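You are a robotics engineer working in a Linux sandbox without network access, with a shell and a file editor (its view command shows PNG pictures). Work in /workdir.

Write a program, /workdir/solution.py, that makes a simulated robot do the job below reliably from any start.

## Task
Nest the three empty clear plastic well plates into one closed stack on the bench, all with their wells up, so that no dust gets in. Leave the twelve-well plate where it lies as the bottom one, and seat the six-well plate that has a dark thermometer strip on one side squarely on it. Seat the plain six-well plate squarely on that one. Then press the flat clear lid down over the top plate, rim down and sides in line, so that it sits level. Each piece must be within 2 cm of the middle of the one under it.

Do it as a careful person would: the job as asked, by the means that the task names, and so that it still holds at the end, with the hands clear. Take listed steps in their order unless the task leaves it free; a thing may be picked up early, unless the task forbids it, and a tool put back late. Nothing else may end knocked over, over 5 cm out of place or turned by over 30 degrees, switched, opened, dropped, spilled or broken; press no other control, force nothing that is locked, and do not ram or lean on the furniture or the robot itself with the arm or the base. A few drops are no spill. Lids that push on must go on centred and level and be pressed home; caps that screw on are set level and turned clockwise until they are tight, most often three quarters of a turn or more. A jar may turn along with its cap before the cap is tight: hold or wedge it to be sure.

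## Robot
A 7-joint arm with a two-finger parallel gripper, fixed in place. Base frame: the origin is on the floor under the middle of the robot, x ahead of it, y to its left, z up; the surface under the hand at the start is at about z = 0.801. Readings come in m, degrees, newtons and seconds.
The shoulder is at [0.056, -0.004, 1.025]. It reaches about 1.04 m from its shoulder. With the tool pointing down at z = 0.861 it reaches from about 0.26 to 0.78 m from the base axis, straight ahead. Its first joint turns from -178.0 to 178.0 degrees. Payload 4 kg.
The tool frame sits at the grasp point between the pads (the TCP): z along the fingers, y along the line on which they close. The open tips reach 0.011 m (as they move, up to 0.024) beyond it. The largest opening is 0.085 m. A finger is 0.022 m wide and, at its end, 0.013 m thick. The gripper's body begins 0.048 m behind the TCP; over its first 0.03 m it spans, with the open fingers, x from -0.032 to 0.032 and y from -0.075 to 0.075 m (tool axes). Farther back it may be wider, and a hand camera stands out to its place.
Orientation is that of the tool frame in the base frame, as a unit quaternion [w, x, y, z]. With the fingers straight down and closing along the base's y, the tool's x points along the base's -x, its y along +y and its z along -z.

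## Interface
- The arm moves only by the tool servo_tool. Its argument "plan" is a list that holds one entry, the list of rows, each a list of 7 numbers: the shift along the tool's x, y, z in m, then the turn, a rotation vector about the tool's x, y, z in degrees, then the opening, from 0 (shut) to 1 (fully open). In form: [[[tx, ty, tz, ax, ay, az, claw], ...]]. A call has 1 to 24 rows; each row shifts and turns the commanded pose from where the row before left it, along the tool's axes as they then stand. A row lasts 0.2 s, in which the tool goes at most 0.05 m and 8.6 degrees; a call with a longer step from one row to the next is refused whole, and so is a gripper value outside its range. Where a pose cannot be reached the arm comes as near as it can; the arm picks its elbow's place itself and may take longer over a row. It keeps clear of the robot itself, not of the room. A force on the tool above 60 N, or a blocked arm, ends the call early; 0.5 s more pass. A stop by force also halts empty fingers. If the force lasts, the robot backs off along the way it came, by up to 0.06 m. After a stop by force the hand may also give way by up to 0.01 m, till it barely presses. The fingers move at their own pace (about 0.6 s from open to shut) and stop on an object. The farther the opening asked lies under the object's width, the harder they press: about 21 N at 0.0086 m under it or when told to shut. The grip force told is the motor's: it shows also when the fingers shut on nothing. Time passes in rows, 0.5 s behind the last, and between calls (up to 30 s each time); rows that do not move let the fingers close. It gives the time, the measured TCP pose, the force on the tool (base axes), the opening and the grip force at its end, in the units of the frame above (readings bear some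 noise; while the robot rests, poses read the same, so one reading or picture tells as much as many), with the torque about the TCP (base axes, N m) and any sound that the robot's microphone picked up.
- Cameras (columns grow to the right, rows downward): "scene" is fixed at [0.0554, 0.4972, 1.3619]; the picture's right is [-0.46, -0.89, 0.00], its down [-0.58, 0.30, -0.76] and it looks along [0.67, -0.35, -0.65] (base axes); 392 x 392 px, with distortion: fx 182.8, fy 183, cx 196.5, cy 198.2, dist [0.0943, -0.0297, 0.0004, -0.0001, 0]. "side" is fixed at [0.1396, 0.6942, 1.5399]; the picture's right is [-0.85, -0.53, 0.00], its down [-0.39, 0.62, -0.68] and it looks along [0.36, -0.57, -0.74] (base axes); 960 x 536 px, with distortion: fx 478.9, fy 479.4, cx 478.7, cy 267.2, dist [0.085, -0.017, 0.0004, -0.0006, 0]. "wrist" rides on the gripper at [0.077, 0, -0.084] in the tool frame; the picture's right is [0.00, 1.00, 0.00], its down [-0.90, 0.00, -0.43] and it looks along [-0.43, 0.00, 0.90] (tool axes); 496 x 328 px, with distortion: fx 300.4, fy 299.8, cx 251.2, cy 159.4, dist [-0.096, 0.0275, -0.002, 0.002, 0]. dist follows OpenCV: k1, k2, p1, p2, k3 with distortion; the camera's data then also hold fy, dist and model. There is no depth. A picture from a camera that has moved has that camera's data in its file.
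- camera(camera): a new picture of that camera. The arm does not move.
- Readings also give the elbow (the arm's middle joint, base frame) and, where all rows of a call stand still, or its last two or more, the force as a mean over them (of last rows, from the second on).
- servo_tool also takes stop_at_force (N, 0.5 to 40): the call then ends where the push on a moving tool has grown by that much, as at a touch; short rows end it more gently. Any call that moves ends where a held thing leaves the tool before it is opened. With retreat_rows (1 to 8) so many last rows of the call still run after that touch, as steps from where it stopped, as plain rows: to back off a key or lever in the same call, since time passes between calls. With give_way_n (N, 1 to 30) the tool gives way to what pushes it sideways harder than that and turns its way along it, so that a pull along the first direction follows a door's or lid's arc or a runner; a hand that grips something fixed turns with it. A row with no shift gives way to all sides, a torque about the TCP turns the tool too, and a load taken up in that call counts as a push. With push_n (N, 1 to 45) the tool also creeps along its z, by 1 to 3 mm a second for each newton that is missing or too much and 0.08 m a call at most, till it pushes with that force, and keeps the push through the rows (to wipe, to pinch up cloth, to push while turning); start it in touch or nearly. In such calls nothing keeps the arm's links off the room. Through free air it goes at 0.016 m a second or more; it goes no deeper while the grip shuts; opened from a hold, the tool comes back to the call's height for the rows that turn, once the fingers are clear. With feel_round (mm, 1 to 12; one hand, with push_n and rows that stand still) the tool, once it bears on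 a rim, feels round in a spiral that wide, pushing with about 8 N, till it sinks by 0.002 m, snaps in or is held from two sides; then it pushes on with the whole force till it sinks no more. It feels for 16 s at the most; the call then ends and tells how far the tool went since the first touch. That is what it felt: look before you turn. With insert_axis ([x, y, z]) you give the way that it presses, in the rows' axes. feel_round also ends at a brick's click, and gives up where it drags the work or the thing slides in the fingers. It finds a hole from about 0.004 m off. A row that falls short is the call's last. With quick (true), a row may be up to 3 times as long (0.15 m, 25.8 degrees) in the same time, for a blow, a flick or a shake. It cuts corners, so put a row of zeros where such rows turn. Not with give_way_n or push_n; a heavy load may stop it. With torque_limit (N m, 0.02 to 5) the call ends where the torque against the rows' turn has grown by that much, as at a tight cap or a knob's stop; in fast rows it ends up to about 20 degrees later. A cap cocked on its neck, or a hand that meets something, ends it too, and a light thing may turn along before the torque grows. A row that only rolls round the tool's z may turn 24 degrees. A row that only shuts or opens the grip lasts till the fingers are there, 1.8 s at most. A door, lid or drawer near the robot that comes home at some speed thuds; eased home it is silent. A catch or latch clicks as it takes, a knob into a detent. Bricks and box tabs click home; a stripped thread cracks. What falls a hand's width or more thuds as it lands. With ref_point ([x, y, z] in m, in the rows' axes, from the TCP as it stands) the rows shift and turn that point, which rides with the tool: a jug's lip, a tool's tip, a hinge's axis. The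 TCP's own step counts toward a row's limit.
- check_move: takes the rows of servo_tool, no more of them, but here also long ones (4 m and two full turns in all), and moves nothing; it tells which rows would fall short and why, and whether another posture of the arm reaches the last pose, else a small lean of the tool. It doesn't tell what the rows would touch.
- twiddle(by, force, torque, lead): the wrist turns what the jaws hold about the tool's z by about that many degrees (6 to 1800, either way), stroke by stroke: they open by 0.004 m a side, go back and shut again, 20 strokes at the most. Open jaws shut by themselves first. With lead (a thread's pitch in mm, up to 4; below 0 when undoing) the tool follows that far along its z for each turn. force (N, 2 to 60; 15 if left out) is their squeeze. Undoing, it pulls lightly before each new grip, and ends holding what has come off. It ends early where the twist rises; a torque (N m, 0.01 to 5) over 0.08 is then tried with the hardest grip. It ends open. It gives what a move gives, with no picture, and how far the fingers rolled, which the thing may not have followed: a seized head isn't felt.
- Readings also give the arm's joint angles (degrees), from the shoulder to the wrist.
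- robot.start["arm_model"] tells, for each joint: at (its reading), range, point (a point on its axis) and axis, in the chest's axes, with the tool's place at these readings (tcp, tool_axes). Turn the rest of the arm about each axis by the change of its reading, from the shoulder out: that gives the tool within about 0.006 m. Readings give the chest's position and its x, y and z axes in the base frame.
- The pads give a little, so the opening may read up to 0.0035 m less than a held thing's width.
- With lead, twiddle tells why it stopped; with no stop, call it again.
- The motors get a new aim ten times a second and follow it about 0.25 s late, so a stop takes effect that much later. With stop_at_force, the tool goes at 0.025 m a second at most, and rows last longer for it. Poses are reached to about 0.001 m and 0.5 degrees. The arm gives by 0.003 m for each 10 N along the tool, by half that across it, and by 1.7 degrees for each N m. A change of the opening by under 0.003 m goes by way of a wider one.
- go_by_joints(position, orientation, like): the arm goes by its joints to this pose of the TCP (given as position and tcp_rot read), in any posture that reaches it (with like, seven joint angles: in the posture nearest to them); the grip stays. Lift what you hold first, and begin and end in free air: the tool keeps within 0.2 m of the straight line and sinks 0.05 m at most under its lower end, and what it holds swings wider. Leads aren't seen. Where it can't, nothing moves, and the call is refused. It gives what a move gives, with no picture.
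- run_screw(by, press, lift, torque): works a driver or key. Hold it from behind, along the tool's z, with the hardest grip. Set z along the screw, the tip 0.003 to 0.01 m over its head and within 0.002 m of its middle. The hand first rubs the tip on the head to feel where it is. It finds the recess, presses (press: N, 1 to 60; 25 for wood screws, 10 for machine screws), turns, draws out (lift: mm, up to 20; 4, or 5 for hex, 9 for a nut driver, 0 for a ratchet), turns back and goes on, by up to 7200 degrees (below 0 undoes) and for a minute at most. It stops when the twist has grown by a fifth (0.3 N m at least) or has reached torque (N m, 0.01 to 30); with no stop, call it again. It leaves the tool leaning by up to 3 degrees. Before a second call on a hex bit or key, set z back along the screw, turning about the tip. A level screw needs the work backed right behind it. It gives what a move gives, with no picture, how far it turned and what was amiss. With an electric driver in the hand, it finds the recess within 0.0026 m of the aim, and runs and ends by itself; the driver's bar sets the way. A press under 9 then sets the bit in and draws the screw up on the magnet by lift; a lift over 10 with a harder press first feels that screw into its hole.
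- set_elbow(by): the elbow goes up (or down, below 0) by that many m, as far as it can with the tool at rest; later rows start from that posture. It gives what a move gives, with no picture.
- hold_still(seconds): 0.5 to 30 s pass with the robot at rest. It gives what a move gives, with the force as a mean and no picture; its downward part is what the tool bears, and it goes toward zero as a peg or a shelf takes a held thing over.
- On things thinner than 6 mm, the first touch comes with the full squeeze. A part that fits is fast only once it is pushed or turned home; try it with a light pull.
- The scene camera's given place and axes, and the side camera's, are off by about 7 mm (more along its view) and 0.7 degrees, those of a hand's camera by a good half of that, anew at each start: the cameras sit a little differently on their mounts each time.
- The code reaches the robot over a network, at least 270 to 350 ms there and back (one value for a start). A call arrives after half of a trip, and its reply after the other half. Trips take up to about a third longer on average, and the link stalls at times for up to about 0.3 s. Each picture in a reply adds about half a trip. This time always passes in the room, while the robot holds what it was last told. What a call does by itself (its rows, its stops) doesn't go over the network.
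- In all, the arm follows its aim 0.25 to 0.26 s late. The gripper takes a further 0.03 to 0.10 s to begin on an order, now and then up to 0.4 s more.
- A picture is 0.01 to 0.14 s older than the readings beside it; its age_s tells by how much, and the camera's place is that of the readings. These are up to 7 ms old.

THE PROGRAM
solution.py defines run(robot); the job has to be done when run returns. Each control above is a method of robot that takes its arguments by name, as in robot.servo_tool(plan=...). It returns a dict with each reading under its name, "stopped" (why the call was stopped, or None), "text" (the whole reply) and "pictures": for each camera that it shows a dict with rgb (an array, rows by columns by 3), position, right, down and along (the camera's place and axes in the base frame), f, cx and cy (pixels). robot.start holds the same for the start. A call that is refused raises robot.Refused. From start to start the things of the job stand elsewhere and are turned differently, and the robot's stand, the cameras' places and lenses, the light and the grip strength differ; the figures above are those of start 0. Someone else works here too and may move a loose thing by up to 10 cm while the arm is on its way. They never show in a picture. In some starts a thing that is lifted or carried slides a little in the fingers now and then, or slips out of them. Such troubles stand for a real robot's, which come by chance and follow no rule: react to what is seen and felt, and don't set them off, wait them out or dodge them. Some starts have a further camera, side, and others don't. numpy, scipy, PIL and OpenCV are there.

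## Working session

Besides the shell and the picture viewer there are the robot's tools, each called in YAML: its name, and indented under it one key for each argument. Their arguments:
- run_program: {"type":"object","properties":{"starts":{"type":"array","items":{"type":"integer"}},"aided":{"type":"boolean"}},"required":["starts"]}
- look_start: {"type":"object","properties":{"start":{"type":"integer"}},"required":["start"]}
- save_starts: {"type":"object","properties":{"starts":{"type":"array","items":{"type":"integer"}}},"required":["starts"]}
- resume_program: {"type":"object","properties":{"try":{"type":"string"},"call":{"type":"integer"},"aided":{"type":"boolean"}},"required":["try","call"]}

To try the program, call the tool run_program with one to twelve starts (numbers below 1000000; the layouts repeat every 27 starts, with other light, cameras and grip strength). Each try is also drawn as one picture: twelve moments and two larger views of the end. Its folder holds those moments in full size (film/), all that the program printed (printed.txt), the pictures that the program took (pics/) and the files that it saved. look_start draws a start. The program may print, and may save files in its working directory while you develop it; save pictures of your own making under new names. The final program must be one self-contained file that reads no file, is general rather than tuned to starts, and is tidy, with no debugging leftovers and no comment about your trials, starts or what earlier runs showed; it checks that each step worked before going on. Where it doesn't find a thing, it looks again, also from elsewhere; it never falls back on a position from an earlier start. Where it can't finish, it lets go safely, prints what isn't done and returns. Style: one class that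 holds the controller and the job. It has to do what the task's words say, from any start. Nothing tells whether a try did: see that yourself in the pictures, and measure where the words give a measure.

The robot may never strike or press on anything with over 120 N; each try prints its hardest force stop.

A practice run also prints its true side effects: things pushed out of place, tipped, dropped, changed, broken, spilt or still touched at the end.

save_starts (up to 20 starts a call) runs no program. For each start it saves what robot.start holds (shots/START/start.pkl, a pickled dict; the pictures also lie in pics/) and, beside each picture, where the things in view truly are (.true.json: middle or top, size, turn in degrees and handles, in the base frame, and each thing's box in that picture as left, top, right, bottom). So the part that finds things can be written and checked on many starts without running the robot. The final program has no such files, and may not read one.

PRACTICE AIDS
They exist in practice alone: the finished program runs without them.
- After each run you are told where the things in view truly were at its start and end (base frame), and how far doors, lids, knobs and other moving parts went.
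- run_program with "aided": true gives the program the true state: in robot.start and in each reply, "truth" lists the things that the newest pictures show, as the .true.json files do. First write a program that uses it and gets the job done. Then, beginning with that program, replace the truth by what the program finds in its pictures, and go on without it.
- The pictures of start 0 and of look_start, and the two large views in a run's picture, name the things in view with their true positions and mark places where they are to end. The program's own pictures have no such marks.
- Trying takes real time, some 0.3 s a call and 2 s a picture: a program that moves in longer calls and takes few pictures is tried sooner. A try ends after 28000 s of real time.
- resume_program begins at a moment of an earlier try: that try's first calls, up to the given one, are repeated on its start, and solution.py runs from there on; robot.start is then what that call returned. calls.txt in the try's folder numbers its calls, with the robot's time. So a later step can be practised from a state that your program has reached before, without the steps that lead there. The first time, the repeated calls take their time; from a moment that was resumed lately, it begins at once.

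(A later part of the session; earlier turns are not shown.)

```bash
cd /workdir; cat src/c_motion.py src/d_find.py
```

```text
class Stacker:
    """The arm's controller and the job."""

    def __init__(self, robot):
        self.robot = robot
        self.now = robot.start
        self.aim = self.tool()
        self.opening = JAW
        self.shoulder = (np.array(self.now['chest position']) + self.now['arm_model']['point'][1])[:2]
        self.mount = inv(self.aim) @ make_view(robot.start['pictures']['wrist'], np.zeros(6)).pose
        self.mount_error = np.zeros(6)
        self.views = deque(maxlen=12)
        self.stations = cycle(self.survey_spots())
        self.hints = []             # (likeness, name, pose) from wide views, not yet looked at closely
        self.place = {}             # the last known pose of each part
        self.stack = ['twelve']
        self.held, self.grasp = None, None      # the part in the hand, and its pose in the tool's frame
        self.fallen = None          # a part that left the hand and may not lie flat

    # ---- moving ----

    def tool(self):
        """The measured pose of the tool."""
        w, x, y, z = self.now['tcp_rot']
        return twist([*self.now['position'], *Rotation.from_quat([x, y, z, w]).as_rotvec()])

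    def force(self):
        return np.array(self.now.get('mean force', self.now['wrist_force']))

    def follow(self, poses, rest=0, **options):
        """Take the tool through the poses, one row each. Tells whether it met a force stop."""
        poses = list(poses)
        poses += [poses[-1] if poses else self.aim] * rest
        for first in range(0, len(poses), 24):
            rows = []
            for pose in poses[first:first + 24]:
                rows.append([*parts_of(inv(self.aim) @ pose).tolist(), self.opening / JAW])
                self.aim = pose
            self.now = self.robot.servo_tool(plan=[rows], **options)
            stop = self.now['stopped']
            miss = parts_of(inv(self.aim) @ self.tool())
            short = (norm(miss[:3]) > 0.008 or norm(miss[3:]) > 3) and norm(self.force()) < 4
            if stop or short or 'push_n' in options:
                self.aim = self.tool()
            if stop and ('left the tool' in stop or 'stop_at_force' not in options):
                raise RuntimeError(f'the move was stopped: {stop}')
            if stop:
                return True
            if short and 'push_n' not in options:
                print('SHORT', miss, self.now['text'])  #D
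                raise RuntimeError('the arm fell short of a pose')
        return False

    def move(self, goal, step=0.04, swing=8.0, rest=0, **options):
        """Go straight to the goal, by at most step and swing (degrees) in a row."""
        way = parts_of(inv(self.aim) @ goal)
        count = int(max(norm(way[:3]) / step, norm(way[3:]) / swing)) + 1
        way[3:] = np.radians(way[3:])
        return self.follow([self.aim @ twist(way * i / count) for i in range(1, count + 1)], rest, **options)

    def rise(self, by, **options):
        return self.move(shift(z=by) @ self.aim, **options)

    def set_jaws(self, opening):
        self.opening = opening
        self.follow([], rest=2)

    def settle(self, goal, tolerance=0.0004):
        """Nudge the tool until it is measured at the goal."""
        for _ in range(6):
            miss = parts_of(inv(self.tool()) @ goal)
            if norm(miss[:2]) < tolerance and abs(miss[2]) < 0.001 and norm(miss[3:]) < 0.3:
                return
            self.move(self.aim @ twist([*0.6 * miss[:3], *np.radians(0.5 * miss[3:])]), rest=2)

    def press(self, newtons, poses=(), rest=5):
        """Push straight down with this force while going through the poses."""
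        self.follow(poses, rest, push_n=newtons, insert_axis=(-self.aim[2, :3]).tolist())
        self.aim = shift(z=-0.0003 * self.force()[2]) @ self.aim

    def polar(self, pose):
        """A tool pose as radius and bearing from the shoulder, height, wrist roll and lean."""
        x, y = pose[:2, 3] - self.shoulder
        bearing, yaw = np.degrees(np.arctan2(y, x)), heading(pose)
        lean = parts_of(DOWN @ turn(z=-yaw) @ pose)[3:]
        return np.array([np.hypot(x, y), bearing, pose[2, 3], wrap(yaw - bearing + 180), *lean])

    def from_polar(self, radius, bearing, z, roll, *lean):
        above = shift(*self.shoulder) @ turn(z=bearing) @ shift(radius, 0, z)
        return above @ turn(z=roll - 180) @ DOWN @ turn(*lean)

    def roll(self):
        """The wrist's roll, counted on as its joint does; at 0 the camera stands out away from the robot."""
        joint = self.now['joint angles'][6]
        return joint + wrap(self.polar(self.aim)[3] - joint)

    def travel(self, goal, height=0.91):
        """Go to the goal in a line above the things on the bench; the camera swings outwards only near the robot."""
        start, end = self.polar(self.aim), self.polar(goal)
        start[3] = self.roll()
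        if abs(end[3]) > 172 and end[3] * start[3] < 0:
            end[3] -= np.sign(end[3]) * 360
        stops = np.array([start, end])
        if apart(self.aim, goal) > 0.03 or abs(end[3] - start[3]) > 10:
            way = np.linspace(start, end, 5)
            line = np.linspace(*(complex(*(pose[:2, 3] - self.shoulder)) for pose in (self.aim, goal)), 5)
            way[:, 0], way[:, 1] = np.clip(abs(line), 0.27, max(REACH - 0.015, end[0] * (tilt(goal) > 3))), np.angle(line, True)
            way[:, 2] = np.linspace(max(start[2], height), max(end[2], height), 5)
            if abs(end[3] - start[3]) > 10 and abs(np.linspace(start[3], end[3])).min() < 85:
                if way[:, 0].min() > NEAR:
                    way[2, 0] = NEAR
                inner = np.flatnonzero(way[:, 0] <= NEAR)
                way = np.insert(way, inner[0], way[inner[0]], axis=0)
                way[:, 3] = np.interp(range(6), [inner[0], inner[-1] + 1], [start[3], end[3]])
            stops = np.vstack([start, way, end])
        radius, bearing = stops[:, 0], np.radians(stops[:, 1])
        stops[:, :4] = np.c_[radius * np.cos(bearing), radius * np.sin(bearing), stops[:, 2], stops[:, 1] + stops[:, 3] - 180]
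        poses = []
        for a, b in zip(stops, stops[1:]):
            count = int(np.ceil(max(norm((b - a)[:3]) / 0.045, (abs(b - a)[3] + norm((b - a)[4:])) / 8.2) - 1e-3))
            poses += [shift(*self.shoulder) @ shift(*v[:3]) @ turn(z=v[3]) @ DOWN @ turn(*v[4:])
                      for v in np.linspace(a, b, count + 1)[1:]]
        self.follow(poses, rest=2)
        if abs(self.now['joint angles'][2]) > 40:
            self.now = self.robot.set_elbow(by=0.4)
        if self.now['joint angles'][5] < 15: print('   WRIST', self.now['time'], self.now['joint angles'])  #D

    def radius(self, pose):
        return norm(pose[:2, 3] - self.shoulder)

    def facing(self, part):
        """The part's pose or its half turn, whichever suits the wrist and keeps the camera clear of far things."""
        roll = self.polar(part @ DOWN)[3]
        rolls = np.array([roll, wrap(roll + 180)])
        unfit = abs(rolls) < 85 if self.radius(part) > NEAR else abs(rolls) > 160
        return part @ turn(z=180 * np.argmin(abs(rolls - self.roll()) + 1000 * unfit))

    # ---- finding ----

    def view(self):
        self.views.append(make_view(self.robot.camera(camera='wrist')['pictures']['wrist'], self.mount_error))
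        return self.views[-1]

    def survey_spots(self):
        """Three different rounds over all of the bench that the arm can reach, as radius, bearing and height."""
        for offset, farther, lower in ((0, 0, 0), (0.5, 0.05, 0.03), (-0.25, -0.05, 0.02)):
            for bearing in np.arange(55, -60, -27) + 27 * offset:
                yield 0.39 + farther, bearing, 1.03 - lower
            for bearing in np.arange(-64, 70, 18) + 18 * offset:
                yield 0.64 + farther, bearing, 0.965 - lower

    def wide_view(self, radius, bearing, z):
        """Look at a spot on the bench from above and from the robot's side."""
        near = np.clip(radius - 0.02, 0.33, 0.59)
        lean = 20 - np.degrees(np.arctan2(radius - near + 0.075, z + 0.08 - BENCH))
        self.travel(self.from_polar(near, bearing, z, np.copysign(168, self.roll()), 0, lean, 0))
        return self.view()

    def height_of(self, name):
        return BENCH + NEST_RISE * (self.stack.index(name) if name in self.stack else 0)

    def others(self, name):
        """The places that other parts are known to take up."""
        return [pose for other, pose in self.place.items()
                if other not in (name, self.held) and not (name in self.stack and other in self.stack)]

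    def take_hints(self, view, wanted):
        """Note what a wide view shows of the wanted part and of those not yet seen."""
        names = [name for name in TITLES if name == wanted or name not in self.place]
        if 'strip' in names and 'plain' in names:
            names.remove('plain')
        for name in names:
            for fit, pose in spot(view, name, self.height_of(name), self.others(name)):
                if fit > 0.2 and self.radius(pose) < 0.88:
                    self.hints.append((fit, name, pose))
        plates = [pose for fit, name, pose in self.hints if name != 'lid' and fit > 0.35]
        self.hints = [hint for hint in self.hints if hint[1] != 'lid' or all(apart(hint[2], p) > 0.04 for p in plates)]
        if self.hints: print('   hints', *['%s %.2f %s' % (n, f, xy(p)[[0, 1, 3]].astype(int)) for f, n, p in self.hints[-3:]])  #D

    def best_hints(self, name, least):
        while True:
            hints = [hint for hint in self.hints if EDGES[hint[1]] is EDGES[name] and hint[0] > least
                     and abs(hint[2][2, 3] - self.height_of(name)) < 0.005]
            if not hints:
                return
            pose = max(hints, key=itemgetter(0))[2]
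            self.hints = [hint for hint in self.hints if EDGES[hint[1]] is not EDGES[name] or apart(hint[2], pose) > 0.03]
            yield pose

    def guesses(self, name):
        """Where a part may be: where it was last seen, near there, or anywhere on the bench."""
        if name in self.place:
            yield self.place[name]
            self.take_hints(self.wide_view(*self.polar(self.place[name] @ DOWN)[:2], 1.0), name)
            yield from self.best_hints(name, 0.25)
        for count, station in enumerate(islice(self.stations, 39)):
            yield from self.best_hints(name, 0.3 if count < 13 else 0.2)
            self.take_hints(self.wide_view(*station), name)

    def look_over(self, pose, aside=(0, 0)):
        """A close view of a part; one that is out of reach is seen from the robot's side."""
        goal = level(pose, pose[2, 3]) @ shift(*aside, 0.085) @ DOWN
        radius, bearing, z, roll = self.polar(goal)[:4]
        if radius > REACH + 0.02:
            roll = np.copysign(165, self.roll())
        self.travel(self.from_polar(min(radius, REACH - 0.01), bearing, z, roll, 0, 0, 0))
        return self.view()

    def inspect(self, name, guess):
        """The pose of such a part at or near the guess, measured from right over it, or None."""
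        z, misses = self.height_of(name), 0
        for _ in range(5):
            guess = self.facing(level(guess, z))
            view = self.look_over(guess, (-0.03 * misses, 0))
            found = spot(view, name, z, self.others(name))
            if not self.mount_error.any():
                found = [(likeness(view, name, locate_freely(view, EDGES[name], pose, heights=span(0.009, 0.0015))), pose)
                         for _, pose in found[:1]]
            print('   inspect', name, *['%.2f %s' % (f, xy(p)) for f, p in found if f > 0.15])  #D
            if not found or found[0][0] < 0.38:
                if misses or not found or found[0][0] < 0.22:
                    return None
                misses += 1
                continue
            pose = min((pose for fit, pose in found if fit > 0.8 * found[0][0]), key=lambda pose: apart(pose, guess))
            off = wrap(heading(pose) - heading(guess), 180)
            pose = pose @ turn(z=heading(guess) + off - heading(pose))
            if apart(pose, guess) < 0.02 and abs(off) < 10:
                return pose
            guess = pose
        return None

    def has_strip(self, pose):
        """Whether a six-well plate bears the dark strip; looks at its long sides until both have been seen well."""
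        for aside in ((0, 0.075), (0, -0.075), (-0.03, 0.11), (-0.03, -0.11), None):
            signs = np.zeros((1, 2, 2))
            for view in self.views:
                seen = locate(view, SIX_WELLS, pose, 0.003, 0.02)
                if likeness(view, 'strip', seen) > 0.28:
                    signs = np.vstack([signs, [strip_signs(view, seen)]])
            weights = signs[..., 1].sum(0)
            darker = (signs[..., 0] * signs[..., 1]).sum(0) / np.maximum(weights, 1e-6)
            print('   strip', darker, weights)  #D
            if aside is None or ((darker > 0.2) & (weights > 2)).any() or ((darker < 0.05) & (weights > 2)).all():
                return darker.max() > 0.1
            goal = self.polar(pose @ shift(*aside, 0.09) @ DOWN)
            goal[0] = min(goal[0], max(self.radius(pose) - 0.01, NEAR), REACH - 0.015)
            self.travel(self.from_polar(*goal))
            self.view()

    def find(self, name):
        for guess in self.guesses(name):
            pose = self.inspect(name, guess)
            if pose is None:
                continue
            self.hints = [hint for hint in self.hints if not overlap(hint[2], pose)]
            unsure = name == 'strip' and name not in self.stack and (
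                name not in self.place or apart(pose, self.place[name]) > 0.02)
            if unsure:
                last_view, over = self.views[-1], self.aim
                if not self.has_strip(pose):
                    self.place['plain'] = pose
                    continue
                if self.views[-1] is not last_view:
                    self.travel(over)
                    self.view()
            self.place[name] = pose
            return pose
        raise LookupError(f'the {TITLES[name]} was not found')

    def calibrate(self):
        """Learn how the camera sits on the hand from four views of the twelve-well plate."""
        for _ in range(3):
            pose, views = self.find('twelve'), []
            radius, bearing = self.polar(pose @ DOWN)[:2]
            side = 1 if self.roll() > 0 else -1
            for roll, x, y, z in ((-15, 0, 0, 0.89), (45, 0.02, -0.04, 0.91), (105, 0, 0.04, 0.93), (165, 0, 0, 0.89)):
                self.travel(self.from_polar(radius, bearing, z, side * roll, 0, 0, 0) @ shift(x, y), height=0.89)
                views.append(self.view())
            error, pose = calibrate(views, EDGES['twelve'], pose)
            print('   cal', error[:3] * 1e3, np.degrees(error[3:]), np.array([score(view, EDGES['twelve'], pose) for view in views]))  #D
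            if min(score(view, EDGES['twelve'], pose) for view in views) > 0.35:
                self.mount_error, self.place['twelve'] = error, pose
                self.views.clear()
                return
        raise LookupError('the views of the twelve-well plate do not agree')
```

```bash
cd /workdir; cat src/e_plates.py src/f_lid.py src/g_job.py; cat dev/dbg.py dev/full.py dev/mk.sh
```

```text
    # ---- handling ----

    def measure_grasp(self, view):
        """Bring the held part's pose in the hand up to date."""
        tool, edges = view.pose @ inv(self.mount @ twist(self.mount_error)), EDGES[self.held]
        pose = locate_freely(view, edges, tool @ self.grasp)
        if score(view, edges, pose) < 0.5:
            pose = max(pose, locate_askew(view, edges, tool @ self.grasp), key=lambda pose: score(view, edges, pose))
        print('   grasp %.2f' % score(view, edges, pose), parts_of(DOWN @ inv(tool) @ pose) * [1e3, 1e3, 1e3, 1, 1, 1])  #D
        if score(view, edges, pose) < 0.36:
            raise RuntimeError(f'the {TITLES[self.held]} is not where it should be in the hand')
        self.grasp = inv(tool) @ pose

    def draw_near(self, name, pose):
        """Slide a part that lies out of reach closer, with the shut fingertips on its top."""
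        radius, bearing = self.polar(pose @ DOWN)[:2]
        lean = np.degrees(np.arcsin((radius - REACH + 0.02) / 0.3))
        top = pose[2, 3] + (LID_HEIGHT if name == 'lid' else PLATE_HEIGHT)
        way = (self.place['twelve'][:2, 3] if name == 'lid' else self.shoulder) - pose[:2, 3]
        way = shift(*0.005 * way / norm(way))
        self.opening = 0.0
        self.travel(self.from_polar(radius, bearing, top + 0.02, np.copysign(168, self.roll()), 0, -lean, 0)
                    @ shift(z=-SHUT_TIPS), height=0.88)
        if not self.rise(-0.025, step=0.003, stop_at_force=2):
            raise RuntimeError(f'the fingers did not meet the {TITLES[name]}')
        self.press(4)
        poses = [self.aim]
        while self.radius(pose) > REACH - 0.035 and len(poses) < 48:
            pose = way @ pose
            poses.append(way @ poses[-1])
        self.press(4, poses, rest=0)
        self.log('drawn')  #D
        self.place[name] = pose
        self.rise(0.03, step=0.01)
        self.opening = JAW

    def find_in_reach(self, name):
        for _ in range(3):
            pose = self.find(name)
            if self.radius(pose) <= REACH:
                return pose
            self.draw_near(name, pose)
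        raise RuntimeError(f'the {TITLES[name]} is out of reach')

    def take_plate(self, name, pose):
        """Pinch the wall between the plate's two middle wells."""
        self.opening = 0.026
        self.move(pose @ shift(z=0.054) @ DOWN, rest=2)
        self.settle(pose @ shift(z=0.052) @ DOWN, 0.001)
        if self.move(self.aim @ shift(z=0.021), step=0.005, stop_at_force=4):
            raise RuntimeError('the fingers did not go into the wells')
        self.set_jaws(0.0155)
        self.set_jaws(0.0)
        if not self.pinching():
            raise RuntimeError('the fingers missed the plate')
        self.held, self.grasp = name, inv(self.tool()) @ pose
        self.measure_grasp(self.view())
        self.rise(0.008, step=0.004)

    def pinching(self):
        return 0.009 < self.now['gripper_width'] < 0.017

    def seat_plate(self):
        """Hook one corner of the held plate's skirt over the stack, draw it snug and lay the plate flat."""
        def tipped(slant, aside, z=0.0):
            corner = shift(0.062, 0.041, PLATE_HEIGHT - NEST_RISE)
            plate = base @ shift(aside, aside, NEST_RISE + z) @ corner @ turn(-2.5 * slant, 1.7 * slant) @ inv(corner)
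            return plate @ inv(self.grasp)

        for _ in range(3):
            base = self.find(self.stack[-1])
            self.measure_grasp(self.views[-1])
            self.move(tipped(1, 0.003, 0.008), step=0.02, rest=2)
            self.settle(tipped(1, 0.003, 0.006), 0.001)
            offset = self.aim @ inv(tipped(1, 0.003, 0.006))
            if not self.move(offset @ tipped(1, 0.003), step=0.003, rest=1, stop_at_force=4):
                self.follow([offset @ tipped(1, aside) for aside in np.linspace(0.003, -0.001, 5)]
                            + [offset @ tipped(1 - t, -0.001 - 0.001 * t) for t in np.linspace(0, 1, 6)])
                for drag in (0.001, 0.002):
                    self.press(5, [base @ shift(-d, -d) @ inv(base) @ self.aim for d in np.linspace(0, drag, 6)], rest=3)
                    self.log('press', tipped(0, 0))  #D
                    if abs(self.tool()[2, 3] - tipped(0, 0)[2, 3] + 0.0003) < 0.001:
                        back = (tipped(0, 0) - self.tool())[:2, 3]
                        self.move(shift(*back) @ self.aim, step=0.001)
                        self.place[self.held] = base @ shift(z=NEST_RISE)
                        return
            self.move(tipped(0, 0, 0.015), step=0.005)
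        raise RuntimeError(f'the {TITLES[self.held]} did not drop into its seat')

    def release_plate(self):
        self.move(self.tool())
        self.held = None
        self.set_jaws(0.026)
        self.move(self.aim @ shift(z=-0.025), step=0.008)
        self.opening = JAW

    def check_seat(self, name):
        """See that a plate lies level and square in its seat on the stack."""
        self.set_jaws(JAW)
        view, under = self.look_over(self.place[name]), self.stack[-1]
        base = locate(view, EDGES[under], self.place[under], 0.006, 0.04)
        pose = locate_freely(view, EDGES[name], base @ shift(z=NEST_RISE))
        miss = parts_of(inv(base @ shift(z=NEST_RISE)) @ pose)
        print('   misfit %.2f %.2f' % (score(view, EDGES[under], base), score(view, EDGES[name], pose)), miss * [1e3, 1e3, 1e3, 1, 1, 1])  #D
        self.place[under], self.place[name] = base, pose
        if score(view, EDGES[name], pose) < 0.36 or norm(miss[:2]) > 0.0015 or miss[2] > 0.0014 or norm(miss[3:]) > 0.7:
            self.fallen = name
            raise RuntimeError(f'the {TITLES[name]} is not seated')
        self.place[name] = level(pose, base[2, 3] + NEST_RISE)

    def add_plate(self, name):
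        self.take_plate(name, self.find_in_reach(name))
        self.seat_plate()
        self.release_plate()
        self.check_seat(name)

    def take_lid(self, pose):
        """The lid is a hair wider than the open jaws: lay one finger against it and ease the other over its edge."""
        def tipped(angle, aside, z=0.0):
            tip = pose @ shift(0, side * (aside - JAW / 2), 0.003 + z) @ turn(x=side * angle)
            return tip @ shift(0, side * JAW / 2, OPEN_TIPS) @ DOWN

        side = np.copysign(1, (pose[:2, 3] - self.shoulder) @ pose[:2, 1])
        self.opening = JAW
        self.move(tipped(4.5, -0.003, 0.012), rest=2)
        self.settle(tipped(4.5, -0.003, 0.010), 0.001)
        offset = self.aim @ inv(tipped(4.5, -0.003, 0.010))
        if self.move(offset @ tipped(4.5, -0.003), step=0.003, stop_at_force=4):
            raise RuntimeError('the finger did not go down beside the lid')
        self.follow([offset @ tipped(4.5, aside) for aside in np.linspace(-0.003, 0.002, 6)]
                    + [offset @ tipped(4.5 - 2.5 * t, 0.002 + 0.001 * t) for t in np.linspace(0, 1, 6)], rest=1)
        self.log('snug', pose @ DOWN)  #D
        for _ in range(14):
            tips = carry(self.tool(), np.array([[0, -JAW / 2, OPEN_TIPS], [0, JAW / 2, OPEN_TIPS]]))[:, 2] - pose[2, 3]
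            if tips.max() < 0.0032 or self.force()[2] > 35:
                break
            self.move(self.aim @ turn(x=np.clip(350 * (tips[1] - tips[0]), -0.8, 0.8)) @ shift(z=0.0018), rest=2)
        self.log('down%d' % _, pose @ DOWN)  #D
        self.held, self.grasp = 'lid', inv(self.tool()) @ level(self.tool() @ DOWN, pose[2, 3])
        self.move(shift(z=0.018) @ self.tool(), step=0.004, rest=2)
        self.measure_grasp(self.view())
        if (self.tool() @ self.grasp)[2, 3] < pose[2, 3] + 0.008:
            raise RuntimeError('the lid did not come up with the fingers')

    def free_sides(self, top):
        """The end and the long side of the stack (0 to 3, from its x) that the hand has most room to work at."""
        away = (top[:2, 3] - self.shoulder) * (1 if self.radius(top) < 0.4 else -1)
        return 0 if away @ top[:2, 0] > 0 else 2, 1 if away @ top[:2, 1] > 0 else 3

    def lay_lid(self):
        """Rest the lid on the stack, jutting out at one corner, and roll the jaws until they are free of it."""
        top = self.find(self.stack[-1])
        self.measure_grasp(self.views[-1])
        end, side = self.free_sides(top)
        lid = top @ shift(0.003 * (1 - end), 0.013 * (2 - side), PLATE_HEIGHT)
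        upright, hinge = lid @ inv(self.grasp), lid @ turn(z=90 * side - 90) @ shift(0, -LID_HALF_WIDTH, 0.007)
        self.move(shift(z=0.005) @ upright, step=0.02, rest=2)
        self.settle(shift(z=0.003) @ upright, 0.0007)
        self.rise(-0.005, step=0.002, rest=2)
        self.log('on', upright)  #D
        if self.force()[2] < 1.5:
            raise RuntimeError('the lid did not come to rest on the stack')
        self.follow([hinge @ shift(y=-0.002 * angle / 25) @ turn(x=-angle) @ inv(hinge) @ self.aim for angle in range(2, 26)])
        self.log('rolled'); print('   ', self.now['joint angles'])  #D
        if self.force()[2] > 3:
            raise RuntimeError('the jaws did not come free of the lid')
        self.held, self.place['lid'] = None, lid
        self.move(self.aim @ shift(z=-0.02), step=0.003)
        self.move(hinge @ shift(y=0.012) @ inv(hinge) @ self.aim, step=0.004)
        self.rise(0.055)
        self.move(level(self.aim, self.aim[2, 3]) @ DOWN)

    def square_lid(self, top, side):
        """Push one side of the lid flush with the plate under it, with the flank of the shut fingers."""
        face = top @ turn(z=90 * side) @ shift((0.064, LID_HALF_WIDTH)[side % 2] + 0.011, 0, SHUT_TIPS)
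        upright = inv(face) @ self.facing(face) @ DOWN
        self.opening = 0.0
        self.travel(face @ shift(0.024, 0, 0.045) @ upright, height=0.9)
        if self.move(face @ shift(0.024, 0, 0.005) @ upright, step=0.005, stop_at_force=2.5):
            raise RuntimeError('the fingers met something beside the stack')
        self.move(face @ shift(-0.002, 0, 0.013) @ upright, step=0.002, rest=1)     # rising, lest they pin the lid
        self.move(face @ shift(0.006, 0, 0.015) @ upright)
        self.rise(0.035)

    def press_lid(self, top):
        """Press the lid home in its middle. Tells whether its top then stands where that of a seated lid does."""
        self.opening = 0.0
        self.travel(self.facing(top) @ shift(z=0.063) @ DOWN)
        if not self.rise(-0.022, step=0.003, stop_at_force=3):
            raise RuntimeError('the fingers did not meet the lid')
        self.press(6)
        proud = self.tool()[2, 3] - SHUT_TIPS - top[2, 3] - PLATE_HEIGHT
        print('   proud %.1f' % (proud * 1e3))  #D
        if 0.001 < proud < 0.0032:
            self.press(20, rest=8)
            proud = self.tool()[2, 3] - SHUT_TIPS - top[2, 3] - PLATE_HEIGHT
            print('   proud %.1f' % (proud * 1e3), self.now['text'][-300:] if 'click' in self.now['text'] else '')  #D
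        self.move(shift(z=0.02) @ self.tool(), step=0.004)
        self.opening = JAW
        if proud < 0.001:
            raise RuntimeError('the lid is not on the stack')
        return proud < 0.0027

    def add_lid(self, name):
        self.take_lid(self.find_in_reach(name))
        self.lay_lid()
        self.snap('laid'); self.view(); self.told('lid', 'plain')  #D
        for across in (0, 0, 2, 0):
            top = self.find(self.stack[-1])
            for side in reversed(self.free_sides(top)):
                self.square_lid(top, (side + across) % 4)
            self.opening = JAW
            if self.press_lid(self.find(self.stack[-1])):
                return
            self.view(); self.told('lid', 'plain')  #D
        raise LookupError('the lid lies on the stack but does not go down over the plate')

    # ---- the job ----

    def let_go(self):
        """Come to rest clear of everything, after setting down what the hand still holds."""
        self.aim, name = self.tool(), self.held
        if name and name != 'lid' and self.pinching():
            if apart(self.aim, self.place[name]) > 0.02:
                self.travel(self.facing(self.place[name]) @ shift(z=0.02) @ inv(self.grasp))
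            self.rise(-0.04, step=0.003, stop_at_force=3)
        if name:
            self.place[name], self.fallen = level(self.aim @ self.grasp, BENCH), name
        if self.opening < JAW and self.now['gripper_width'] > 0.005:
            self.release_plate()
        self.held = None
        self.rise(max(0.005, 0.9 - self.aim[2, 3]), step=0.015)
        self.opening = JAW

    def attempt(self, step, *arguments):
        for _ in range(6):
            try:
                return step(*arguments)
            except (RuntimeError, self.robot.Refused) as trouble:
                print(f'Trying again: {trouble}.')
                print('   at', self.now['time'], xy(self.tool()), self.now['gripper_width']); self.view(); self.told('strip', 'plain', 'lid')  #D
                self.let_go()
        raise LookupError('too many tries failed')

    def work(self):
        try:
            self.attempt(self.calibrate)
            for name in ('strip', 'plain', 'lid'):
                self.attempt(self.add_lid if name == 'lid' else self.add_plate, name)
                self.stack.append(name)
                print('== stacked', name, self.now['time'])  #D
            print('The stack is closed.')
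        except (LookupError, RuntimeError, self.robot.Refused) as trouble:
            missing = ', '.join(TITLES[name] for name in TITLES if name not in self.stack)
            print(f'Not finished, since {trouble}. Not on the stack: {missing}.')
        with suppress(RuntimeError, self.robot.Refused):
            self.let_go()
            self.travel(self.from_polar(0.45, self.polar(self.aim)[1], 1.0, self.roll(), 0, 0, 0))


import pickle, time
np.set_printoptions(suppress=True,precision=2,linewidth=170)
NAMES={'six-well plate with thermometer strip':'strip','twelve-well plate':'twelve','six-well plate':'plain','well plate lid':'lid'}
class Spy:
    def __init__(s,r): s.r=r; s.start=r.start; s.Refused=r.Refused; s.truth={}; s.n=0; s.calls=0; s.tag='v'; s.note(r.start)
    def note(s,x):
        t=x.get('truth') or []
        for y in (t.get('things',[]) if isinstance(t,dict) else t):
            if y['name'] in NAMES: s.truth[NAMES[y['name']]]=y
        if 'position' in x: s.last=x
        return x
    def camera(s,camera):
        x=s.note(s.r.camera(camera=camera)); s.calls+=1
        if camera=='wrist':
            pickle.dump(dict(x['pictures'][camera],truth=dict(s.truth),seen=[NAMES[y['name']] for y in (x.get('truth') or []) if y['name'] in NAMES] if isinstance(x.get('truth'),list) else None,tcp=s.last['position'],rot=s.last['tcp_rot'],w=s.last['gripper_width']),open(f'{s.n:03d}_{s.tag}.pkl','wb')); s.n+=1
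        return x
    def __getattr__(s,k):
        def f(**kw):
            s.calls+=1; return s.note(getattr(s.r,k)(**kw))
        return f
def tpose(t): return shift(*t['centre'][:2],t['foot_top_z'][0])@turn(z=t['yaw'])
def xy(T): return np.array([T[0,3]*1000,T[1,3]*1000,T[2,3]*1000,heading(T)]).round(1)
def log(s,tag,ref=None):
    ref=s.aim if ref is None else ref; d=parts_of(DOWN@inv(ref)@s.tool()@DOWN)*[1e3,1e3,1e3,1,1,1]; R=(ref@DOWN)[:3,:3]
    print('%5.0f %-8s'%(s.now['time'],tag),d.round(1),'F',(s.force()@R).round(1),'M',(np.array(s.now['moment'])@R).round(2),'w %.1f'%(s.now['gripper_width']*1e3),'STOP' if s.now['stopped'] else '',*[s.now[k] for k in s.now if 'sound' in k or 'heard' in k])
def told(s,*names):
    t=s.robot.truth
    print('      TRUE',*['%s %s %s t%s %s'%(n,np.round(np.array(t[n]['centre'])*1e3).astype(int),t[n]['yaw'],t[n]['tilt'],t[n]['foot_top_z']) for n in names if n in t])
def snap(s,tag):
    st=dict(call=s.robot.calls,mount=s.mount,mount_error=s.mount_error,place=s.place,stack=s.stack,fallen=s.fallen,held=s.held,grasp=s.grasp,aim=s.aim,opening=s.opening,shoulder=s.shoulder,hints=s.hints)
    pickle.dump(st,open('snap_%s.st'%tag,'wb')); print('SNAP',tag,s.robot.calls)
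def restore(robot):
    import base64
    st=pickle.loads(base64.b64decode(STATE)); r=Spy(robot); r.calls=st.pop('call'); s=Stacker.__new__(Stacker); s.__dict__.update(st)
    s.robot=r; s.now=r.hold_still(seconds=0.5); s.views=deque(maxlen=12); s.stations=cycle(s.survey_spots()); return s
try: Stacker.log=log; Stacker.told=told; Stacker.snap=snap
except NameError: pass
def run(robot):
    s=Stacker(Spy(robot)); s.work(); s.view(); s.told(*TITLES)
#!/bin/bash
# mk.sh driver.py [snapshot]
cd /workdir; cat src/[a-h]_*.py dev/dbg.py > solution.py
[ -n "$2" ] && { echo "STATE='$(base64 -w0 $2)'" >> solution.py; python -c "import pickle;print('call',pickle.load(open('$2','rb'))['call'])"; }
cat dev/$1 >> solution.py; python -m py_compile solution.py
```

```bash
cd /workdir; ls runs | tail -20; ls runs/026_start3 | head -20; grep -v hints runs/026_start3/printed.txt | cut -c1-220 | head -60
```

```text
013_start12
014_start12
015_start18
016_start14
016_start2
016_start20
017_start0
017_start1
018_start0
019_start0
019_start1
020_start1
021_start2
022_start2
023_start2
024_start2
025_start2
026_start14
026_start3
026_start8
000_v.pkl
001_v.pkl
002_v.pkl
003_v.pkl
004_v.pkl
005_v.pkl
006_v.pkl
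007_v.pkl
008_v.pkl
009_v.pkl
010_v.pkl
011_v.pkl
012_v.pkl
013_v.pkl
014_v.pkl
015_v.pkl
016_v.pkl
017_v.pkl
018_v.pkl
019_v.pkl
   inspect twelve 0.71 [549.6 131.3 800.  165. ]
   cal [ 2.82 -0.29  0.84] [-0.41  0.54 -0.21] [0.71 0.68 0.65 0.66]
   inspect strip 0.83 [531.6 453.1 800.   27.2]
   strip [0. 0.] [0.79 1.56]
   strip [0.29 0.  ] [2.79 1.56]
   grasp 0.82 [  0.65  -0.84 -29.19   0.09  -0.46   0.2 ]
   inspect twelve 0.48 [551.8 135.3 800.  165.4]
   grasp 0.20 [  6.82  -0.69 -28.43  10.37   3.99  -3.16]
Trying again: the six-well plate with the strip is not where it should be in the hand.
   at 58.0 [551.3 132.4 885.1 -14.6] 0.0131
      TRUE strip [549 135 861] -15.0 t24 [0.82, 0.901] plain [721  98 810] -126.0 t0 [0.8, 0.82] lid [ 746 -147  805] 149.0 t0 [0.8, 0.81]
   inspect strip 0.19 [500.9 441.5 800.   26.9]
   inspect strip 0.18 [531.6 456.9 800.   29.1]
   inspect strip 0.77 [721.4  97.  800.   54. ]
   strip [0. 0.] [1.36 0.97]
   strip [0. 0.] [3.36 1.48]
   strip [0. 0.] [3.36 3.46]
   inspect strip 0.21 [533.2 455.9 800.   28. ]
SHORT [ 0.   -0.   -0.01  0.04 -0.29 -0.07] time: 260.9
position: [0.2223, -0.2917, 1.0189]
tcp_rot: [-0.024, 0.585, 0.81, 0.017]
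wrist_force: [0.0, -0.3, 0.6]
mean force: [-0.43, -0.66, 0.15]
moment: [-0.01, -0.02, 0.01]
gripper_width: 0.0848
gripper_force: 0.0
joint angles: [-46.0, 7.9, 17.9, 103.6, -3.0, 72.3, 173.2]
elbow: [0.0999, -0.0492, 1.4426]
joints allow a turn about the tool's z of: [360.0, 0.0]
chest position: [0.0, 0.0, 1.0247]
chest axes: [[1.0, 0.0, 0.0], [0.0, 1.0, 0.0], [0.0, 0.0, 1.0]]
Trying again: the arm fell short of a pose.
   at 260.9 [ 222.3 -291.7 1018.9  -71.7] 0.0848
      TRUE strip [533 457 828] 27.0 t14 [0.8, 0.856] plain [721  98 810] -126.0 t0 [0.8, 0.82] lid [ 746 -147  805] 149.0 t0 [0.8, 0.81]
SHORT [-0.   -0.    0.01 -0.25  0.06  0.34] time: 268.0
position: [0.537, 0.4579, 0.8783]
tcp_rot: [-0.001, -0.232, 0.973, 0.002]
wrist_force: [-0.1, 0.2, 0.9]
mean force: [0.09, 0.13, -0.62]
moment: [-0.03, 0.0, 0.01]
gripper_width: 0.0848
gripper_force: 0.0
joint angles: [36.9, 58.8, -20.5, 44.2, 17.4, 79.1, 155.5]
elbow: [0.3513, 0.2131, 1.246]
joints allow a turn about the tool's z of: [360.0, -20.0]
chest position: [0.0, 0.0, 1.0247]
chest axes: [[1.0, 0.0, 0.0], [0.0, 1.0, 0.0], [0.0, 0.0, 1.0]]
Trying again: the arm fell short of a pose.
   at 268.0 [537.  457.9 878.3  26.8] 0.0848
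      TRUE strip [533 457 828] 27.0 t14 [0.8, 0.856] plain [721  98 810] -126.0 t0 [0.8, 0.82] lid [ 746 -147  805] 149.0 t0 [0.8, 0.81]
   inspect strip 0.19 [535.9 459.4 800.   27.1]
   inspect strip 0.19 [521.1 432.3 800.  119.5]
   inspect strip 0.19 [500.8 440.9 800.   27.4]
   inspect strip 0.19 [521.4 432.5 800.  119.5]
   inspect strip 0.19 [500.9 441.1 800.   27.3]
Not finished, since the six-well plate with the strip was not found. Not on the stack: six-well plate with the strip, plain six-well plate, lid.
      TRUE twelve [551 136 810] 165.0 t0 [0.8, 0.82] strip [533 457 828] 27.0 t14 [0.8, 0.856] plain [721  98 810] -126.0 t0 [0.8, 0.82] lid [ 746 -147  805] 149.0 t0 [0.8, 0.81]
```

```bash
cd /workdir; grep -v hints runs/026_start8/printed.txt | cut -c1-220 | head -90; echo ------; grep -v hints runs/026_start14/printed.txt | cut -c1-220 | head -90; cat dev/off.py dev/mont.py dev/t8.py dev/t9.py
```

```text
   inspect twelve 0.62 [257.6 375.3 800.  137.4]
   inspect twelve 0.51 [258.5 336.  800.  137.5]
   inspect twelve 0.70 [275.7 360.5 800.  137.5]
   inspect twelve 0.61 [257.7 375.4 800.  137.3]
   inspect twelve 0.51 [258.8 336.  800.  137.2]
   inspect twelve 0.60 [256.7 375.4 800.  137.7]
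   inspect twelve 0.50 [258.8 336.1 800.  137.7]
   inspect twelve 0.70 [275.6 360.5 800.  137.4]
   inspect twelve 0.61 [257.3 375.6 800.  137.5]
   inspect twelve 0.52 [258.9 336.  800.  137.8]
   inspect twelve 0.65 [255.7 373.3 800.  137.3]
   inspect twelve 0.49 [257.7 375.2 800.  137.6]
   cal [ 2.74 -2.91  6.52] [-0.62  0.08  0.47] [0.56 0.44 0.49 0.62]
   inspect strip 0.76 [518.4 526.5 800.  156.8]
   strip [0.13 0.  ] [0.91 1.87]
   strip [0.07 0.  ] [1.74 3.11]
   strip [0.12 0.  ] [2.09 5.11]
   strip [0.08 0.  ] [3.09 5.79]
   strip [0.21 0.  ] [5.09 7.79]
   grasp 0.83 [ -0.16  -0.41 -31.55  -0.08  -0.14  -0.04]
   inspect twelve 0.66 [276.7 359.7 800.  137.1]
   inspect twelve 0.61 [276.4 359.7 800.  137.1]
   grasp 0.77 [ -0.21  -0.48 -31.49  -0.51   0.3    0.02]
  197 press    [-1.1 -2.3  0.3 -0.   0.3 -0.2] F [1.3 1.  4.6] M [-0.08  0.01 -0.04] w 12.1 
   misfit 0.57 0.76 [ 0.01  0.02  0.05  0.08 -0.12  0.01]
== stacked strip 205.6
   inspect plain 0.87 [704.2 192.3 800.   32.5]
   grasp 0.81 [ -0.14  -0.33 -33.06   0.    -0.09  -0.06]
   inspect strip 0.56 [273.9 358.8 818.  137. ]
   grasp 0.72 [ -0.03  -0.17 -33.03   0.14  -0.16   0.04]
  254 press    [-4.  -2.6  0.4 -0.3 -0.1  0.3] F [1.4 0.1 4.6] M [ 0.02  0.06 -0.03] w 12.0 
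   misfit 0.47 0.73 [-0.15  0.02  0.38  0.24 -0.2  -0.08]
== stacked plain 263.5
   inspect lid 0.83 [771.7 -79.9 800.   26. ]
  301 drawn    [ 0.1  0.   1.   0.  -0.   0. ] F [ 0.9 -0.4  3.4] M [-0.05 -0.01  0.03] w 0.0 
   inspect lid 0.83 [743.6 -51.4 800.   25.8]
   inspect lid 0.85 [743.3 -51.5 800.   25.8]
  319 snug     [ 0.9 -3.6 17.4 -2.1 -0.1 -0.1] F [0.6 0.4 2.7] M [-0.11  0.04  0.02] w 85.8 
  339 down13   [ 5.5 -7.  17.6 -0.2 -0.9 -0.3] F [-3.8  3.1 29.8] M [-1.16  0.26 -0.08] w 86.2 
   grasp 0.50 [ -3.83   0.37 -32.56  -2.93  -0.24  -0.7 ]
Trying again: the lid did not come up with the fingers.
   at 342.2 [751.1 -55.9 835.9  25.7] 0.0849
      TRUE strip [275 359 828] -43.0 t0 [0.818, 0.838] plain [275 359 846] -43.0 t0 [0.836, 0.857] lid [747 -56 805] 25.0 t0 [0.8, 0.81]
   inspect lid 0.87 [747.3 -56.2 800.   25.3]
  363 snug     [-0.1 -2.2 17.  -2.1 -0.1  0.4] F [-1.2 -0.1  3.1] M [-0.14  0.01 -0.01] w 85.8 
  373 down7    [ 2.4 -4.  14.2  0.5 -0.7 -0.1] F [-2.2 -0.6 14. ] M [-0.01  0.03 -0.03] w 85.9 
   grasp 0.74 [ -0.23  -0.41 -14.08  -0.46   0.29  -0.11]
   inspect plain 0.63 [275.  358.5 836.  137.4]
   grasp 0.58 [ -0.14  -0.38 -14.11  -0.33   0.27  -0.06]
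  391 on       [ 0.4  0.2 -0.  -0.1 -0.1 -0. ] F [ 0.6 -0.7  3.5] M [ 0.02 -0.09  0.01] w 85.9 
  397 rolled   [-0.5  1.9 -2.9 -0.   0.  -0.1] F [-0.  -0.8  0.3] M [-0.01 -0.01  0.01] w 84.8 
    [76.0, 21.2, 15.7, 135.4, 34.1, 0.0, -139.1]
SNAP laid 208
      TRUE lid [268 342 860] 139.0 t8 [0.846, 0.874] plain [275 360 846] -42.0 t0 [0.836, 0.857]
   inspect plain
Not finished, since the plain six-well plate was not found. Not on the stack: lid.
      TRUE twelve [275 360 810] -42.0 t0 [0.8, 0.82] strip [275 360 828] -42.0 t0 [0.818, 0.838] plain [275 360 846] -42.0 t0 [0.836, 0.857] lid [268 342 860] 139.0 t8 [0.846, 0.874]
------
   inspect twelve 0.68 [320.  347.3 800.   62. ]
   cal [-2.43 -0.97 -3.96] [ 0.39  0.55 -0.24] [0.68 0.73 0.71 0.76]
   inspect strip 0.64 [434.8 467.3 800.  114.2]
   strip [0.02 0.  ] [0.51 1.57]
   strip [0.32 0.  ] [2.51 1.57]
   grasp 0.76 [  1.22   0.55 -30.83   0.06   0.13   0.06]
   inspect twelve 0.59 [320.2 350.  800.   62.5]
   grasp 0.71 [  1.27   0.56 -30.71   0.15   0.04   0.13]
   88 press    [-3.6 -1.7  0.8  0.2  0.   0.1] F [1.5 1.  4.7] M [ 0.05 -0.04 -0.01] w 12.4 
   91 press    [-5.9 -3.7  0.6  0.1  0.1  0.1] F [0.4 0.7 4.2] M [ 0.07 -0.2   0.02] w 12.4 
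   misfit 0.53 0.63 [-0.07 -0.03  0.33 -0.03  0.15  0.01]
== stacked strip 100.8
   inspect plain 0.85 [674.7 186.5 800.   89.7]
   grasp 0.75 [  1.01   0.58 -30.55   0.16  -0.15   0.14]
   inspect strip 0.50 [320.6 353.6 818.   62.5]
   grasp 0.69 [  1.06   0.57 -30.46   0.21  -0.19   0.14]
  186 press    [-3.3 -1.9  2.3 -0.2  0.2 -0.1] F [1.3 1.6 4.7] M [-0.17 -0.03  0.04] w 12.0 
  188 press    [-5.  -4.   2.1 -0.2  0.2 -0.1] F [1.3 1.5 4.9] M [-0.14  0.02  0.08] w 12.0 
   inspect strip 0.51 [318.8 361.2 818.   62.3]
   grasp 0.68 [  1.04   0.51 -30.43  -0.1   -0.34   0.14]
  205 press    [-3.7 -1.9  0.9  0.   0.1  0.1] F [0.8 1.1 4.6] M [ 0.01 -0.03  0.02] w 12.0 
  208 press    [-5.4 -3.6  0.9 -0.   0.   0.2] F [1.5 1.2 4.7] M [-0.02 -0.02 -0.01] w 12.0 
   inspect strip 0.52 [317.6 368.  818.   62.4]
   grasp 0.67 [  1.01   0.56 -30.42   0.21  -0.32   0.13]
  224 press    [-3.3 -2.9  0.8  0.   0.1  0.1] F [ 1.2 -0.1  4.9] M [ 0.19  0.11 -0.02] w 12.0 
  227 press    [-5.1 -4.1  0.9  0.   0.1 -0. ] F [1.2 1.7 4.7] M [ 0.19  0.04 -0.05] w 12.0 
Trying again: the plain six-well plate did not drop into its seat.
   at 228.8 [ 317.5  371.5  881.  -117.7] 0.012
      TRUE strip [316 375 828] -118.0 t0 [0.818, 0.838] plain [317 371 860] -118.0 t0 [0.85, 0.87] lid [ 814 -105  805] -115.0 t0 [0.8, 0.81]
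   inspect plain 0.83 [675.5 186.3 800.   90. ]
   grasp 0.73 [  0.19   0.65 -33.8    0.43  -0.05   0.18]
   inspect strip 0.56 [316.1 375.4 818.   62.2]
   grasp 0.64 [  0.93   0.62 -37.59   0.33  -0.34   0.12]
  278 press    [-2.9 -1.1  2.  -0.3  0.2 -0. ] F [1.5 0.4 4.1] M [-0.21  0.07 -0.  ] w 11.9 
  281 press    [-4.3 -3.   0.9  0.2  0.1 -0.1] F [1.  0.4 4.5] M [ 0.17  0.01 -0.03] w 11.9 
   inspect strip 0.57 [315.8 380.8 818.   62.1]
   grasp 0.65 [  0.98   0.66 -37.55   0.45  -0.42   0.13]
  296 press    [-3.1 -2.8  1.6 -0.5  0.   0. ] F [1.5 1.  4.6] M [-0.1   0.06  0.01] w 11.9 
  299 press    [-5.2 -5.   1.1  0.1 -0.1 -0.1] F [1.5 0.4 4. ] M [ 0.15 -0.05 -0.03] w 11.9 
   inspect strip 0.57 [314.2 386.8 818.   61.9]
   grasp 0.64 [  0.95   0.64 -37.52   0.39  -0.33   0.14]
  312 press    [-3.1 -2.5  1.9 -0.8  0.1  0.1] F [1.2 1.1 4.2] M [-0.18  0.06  0.03] w 11.9 
  315 press    [-4.8 -3.8  1.7 -0.8 -0.   0.1] F [1.1 1.  4.7] M [-0.1   0.05  0.03] w 11.9 
Trying again: the plain six-well plate did not drop into its seat.
   at 316.7 [ 312.5  389.3  887.8 -118.2] 0.0119
      TRUE strip [312 393 828] -118.0 t0 [0.818, 0.838] plain [312 389 860] -118.0 t1 [0.849, 0.871] lid [ 814 -105  805] -115.0 t0 [0.8, 0.81]
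Not finished, since the move was stopped: stopped in row 6: the held thing left the tool; the commanded pose is now the measured one. Not on the stack: plain six-well plate, lid.
      TRUE twelve [312 393 810] 62.0 t0 [0.8, 0.82] strip [312 393 828] -118.0 t0 [0.818, 0.838] plain [316 391 848] -143.0 t0 [0.838, 0.859] lid [ 814 -105  805] -115.0 t0 [0.8, 0.81]
import pickle,glob,sys,time,json
exec(open('src/a_geometry.py').read()); exec(open('src/b_vision.py').read()); exec(open('dev/dbg.py').read())
def load(f): return pickle.load(open(f,'rb'))
def draw(P,V,items,k=2):
    im=cv2.resize(P['rgb'][...,::-1],None,fx=k,fy=k,interpolation=cv2.INTER_CUBIC)
    for (E,T),col in zip(items,[(0,0,255),(255,0,0),(0,160,0),(255,0,255),(0,200,200)]*4):
        for u in shown(V,E,T)[1]: cv2.circle(im,tuple(np.round((u+.5)*k-.5).astype(int).tolist()),1,col,-1)
    return im
def getcal(d):
    Ps=[load(f) for f in sorted(glob.glob(d+'/*_cal.pkl'))]; Vs=[make_view(P,np.zeros(6)) for P in Ps]
    T=level(tpose(Ps[-1]['truth']['twelve']),0.8); cal,T2=calibrate(Vs,EDGES['twelve'],T@twist([.003,-.002,0,0,0,.01]))
    print(d,'cal',cal[:3]*1000,np.degrees(cal[3:]),'pose-truth',xy(T2)-xy(T),np.array([score(V,EDGES['twelve'],T2) for V in Vs])); return cal
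import sys,cv2,numpy as np,glob
# mont.py out cols scale files...
out,cols,sc=sys.argv[1],int(sys.argv[2]),float(sys.argv[3]); fs=sys.argv[4:]
ims=[]
for f in fs:
    im=cv2.imread(f); im=cv2.resize(im,None,fx=sc,fy=sc,interpolation=cv2.INTER_CUBIC if sc>1 else cv2.INTER_AREA)
    cv2.putText(im,'/'.join(f.split('/')[-3:])[-34:],(3,14),0,0.45,(0,0,255),1); ims.append(im)
h=max(i.shape[0] for i in ims); w=max(i.shape[1] for i in ims)
rows=(len(ims)+cols-1)//cols; M=np.zeros((rows*h,cols*w,3),np.uint8)
for k,im in enumerate(ims): M[k//cols*h:k//cols*h+im.shape[0],k%cols*w:k%cols*w+im.shape[1]]=im
cv2.imwrite(out,M)
exec(open('dev/off.py').read())
for d in sys.argv[1:]:
    cal=getcal(d); truth=load(sorted(glob.glob(d+'/*.pkl'))[-1])['truth']
    for k in ('strip','plain'):
        o=[]
        for f in sorted(glob.glob(d+f'/*.pkl')):
            P=load(f); V=make_view(P,cal); T=locate(V,EDGES[k],level(tpose(truth[k]),.8),.003,.02); s=score(V,EDGES[k],T)
            if s>0.25: o.append(np.r_[int(f.split('/')[-1][:3]),strip_signs(V,T).ravel()])
        print(k,' | '.join('%d: %.2f(%.1f) %.2f(%.1f)'%tuple(x) for x in o))
exec(open('dev/off.py').read())
for d in ('runs/017_start0','runs/017_start1'):
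  for f in sorted(glob.glob(d+'/*.pkl'))[:4]:
    P=load(f); V=make_view(P,np.zeros(6))
    T=level(tpose(P['truth']['twelve']),.8)
    for fit,pose in spot(V,'twelve',.8)[:1]:
        F=locate_freely(V,EDGES['twelve'],pose,heights=span(0.009,0.0015))
        print(f,'%.2f'%fit,xy(pose)-xy(T),'free %.2f'%likeness(V,'twelve',F),parts_of(inv(pose)@F)*[1e3,1e3,1e3,1,1,1])
```

```bash
cd /workdir; ls runs/026_start3/pics | head -30; ls runs/026_start3/film runs/026_start3/*.png; sed -n 1,70p runs/026_start3/calls.txt | cut -c1-160
```

```text
000_scene.json
000_scene.png
000_side.json
000_side.png
000_wrist.json
000_wrist.png
003_wrist.json
003_wrist.png
006_wrist.json
006_wrist.png
010_wrist.json
010_wrist.png
013_wrist.json
013_wrist.png
015_wrist.json
015_wrist.png
018_wrist.json
018_wrist.png
020_wrist.json
020_wrist.png
023_wrist.json
023_wrist.png
025_wrist.json
025_wrist.png
034_wrist.json
034_wrist.png
038_wrist.json
038_wrist.png
039_wrist.json
039_wrist.png
runs/026_start3/film.png

runs/026_start3/film:
00_0s.png
01_31s.png
02_58s.png
03_79s.png
04_104s.png
05_139s.png
06_180s.png
07_231s.png
08_296s.png
09_351s.png
10_448s.png
11_537s.png
1 2.8 s servo_tool
2 4.4 s set_elbow
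3 4.7 s camera
4 10.4 s servo_tool
5 10.7 s camera
6 17.7 s servo_tool
7 19.4 s servo_tool
8 19.7 s camera
9 23.3 s servo_tool
10 23.7 s camera
11 27.2 s servo_tool
12 27.5 s camera
13 30.6 s servo_tool
14 31.0 s camera
15 35.2 s servo_tool
16 35.6 s camera
17 39.1 s servo_tool
18 39.4 s camera
19 42.1 s servo_tool
20 42.5 s camera
21 44.7 s servo_tool
22 46.2 s servo_tool
23 47.6 s servo_tool
24 49.5 s servo_tool
25 51.2 s servo_tool
26 52.6 s servo_tool
27 53.0 s camera
28 54.5 s servo_tool
29 58.0 s servo_tool
30 58.4 s camera
31 62.3 s camera
32 66.0 s servo_tool
33 67.4 s servo_tool
34 68.4 s servo_tool
35 69.9 s servo_tool
36 71.5 s servo_tool
37 73.3 s servo_tool
38 74.8 s servo_tool
39 75.2 s camera
40 78.5 s servo_tool
41 78.9 s camera
42 86.3 s servo_tool
43 91.2 s servo_tool
44 91.5 s camera
45 97.6 s servo_tool
46 100.0 s set_elbow
47 100.4 s camera
48 104.0 s servo_tool
49 106.5 s set_elbow
50 106.9 s camera
51 111.4 s servo_tool
52 111.8 s camera
53 116.3 s servo_tool
54 116.7 s camera
55 121.1 s servo_tool
56 121.5 s camera
57 125.8 s servo_tool
58 126.1 s camera
59 130.9 s servo_tool
60 131.3 s camera
61 134.9 s servo_tool
62 135.3 s camera
63 138.4 s servo_tool
64 138.7 s camera
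65 142.3 s servo_tool
66 142.7 s camera
67 147.4 s servo_tool
68 147.8 s camera
69 152.6 s servo_tool
70 153.0 s camera
```

```bash
cd /workdir; R=runs/026_start3; python dev/mont.py v/m.png 3 1 $R/pics/025_wrist.png $R/pics/034_wrist.png $R/pics/038_wrist.png $R/pics/039_wrist.png $(ls $R/pics/*wrist.png | sed -n '14,18p'); ls $R/pics/*wrist.png | sed -n '10,18p'
```

```text
runs/026_start3/pics/025_wrist.png
runs/026_start3/pics/034_wrist.png
runs/026_start3/pics/038_wrist.png
runs/026_start3/pics/039_wrist.png
runs/026_start3/pics/049_wrist.png
runs/026_start3/pics/052_wrist.png
runs/026_start3/pics/056_wrist.png
runs/026_start3/pics/061_wrist.png
runs/026_start3/pics/065_wrist.png
```

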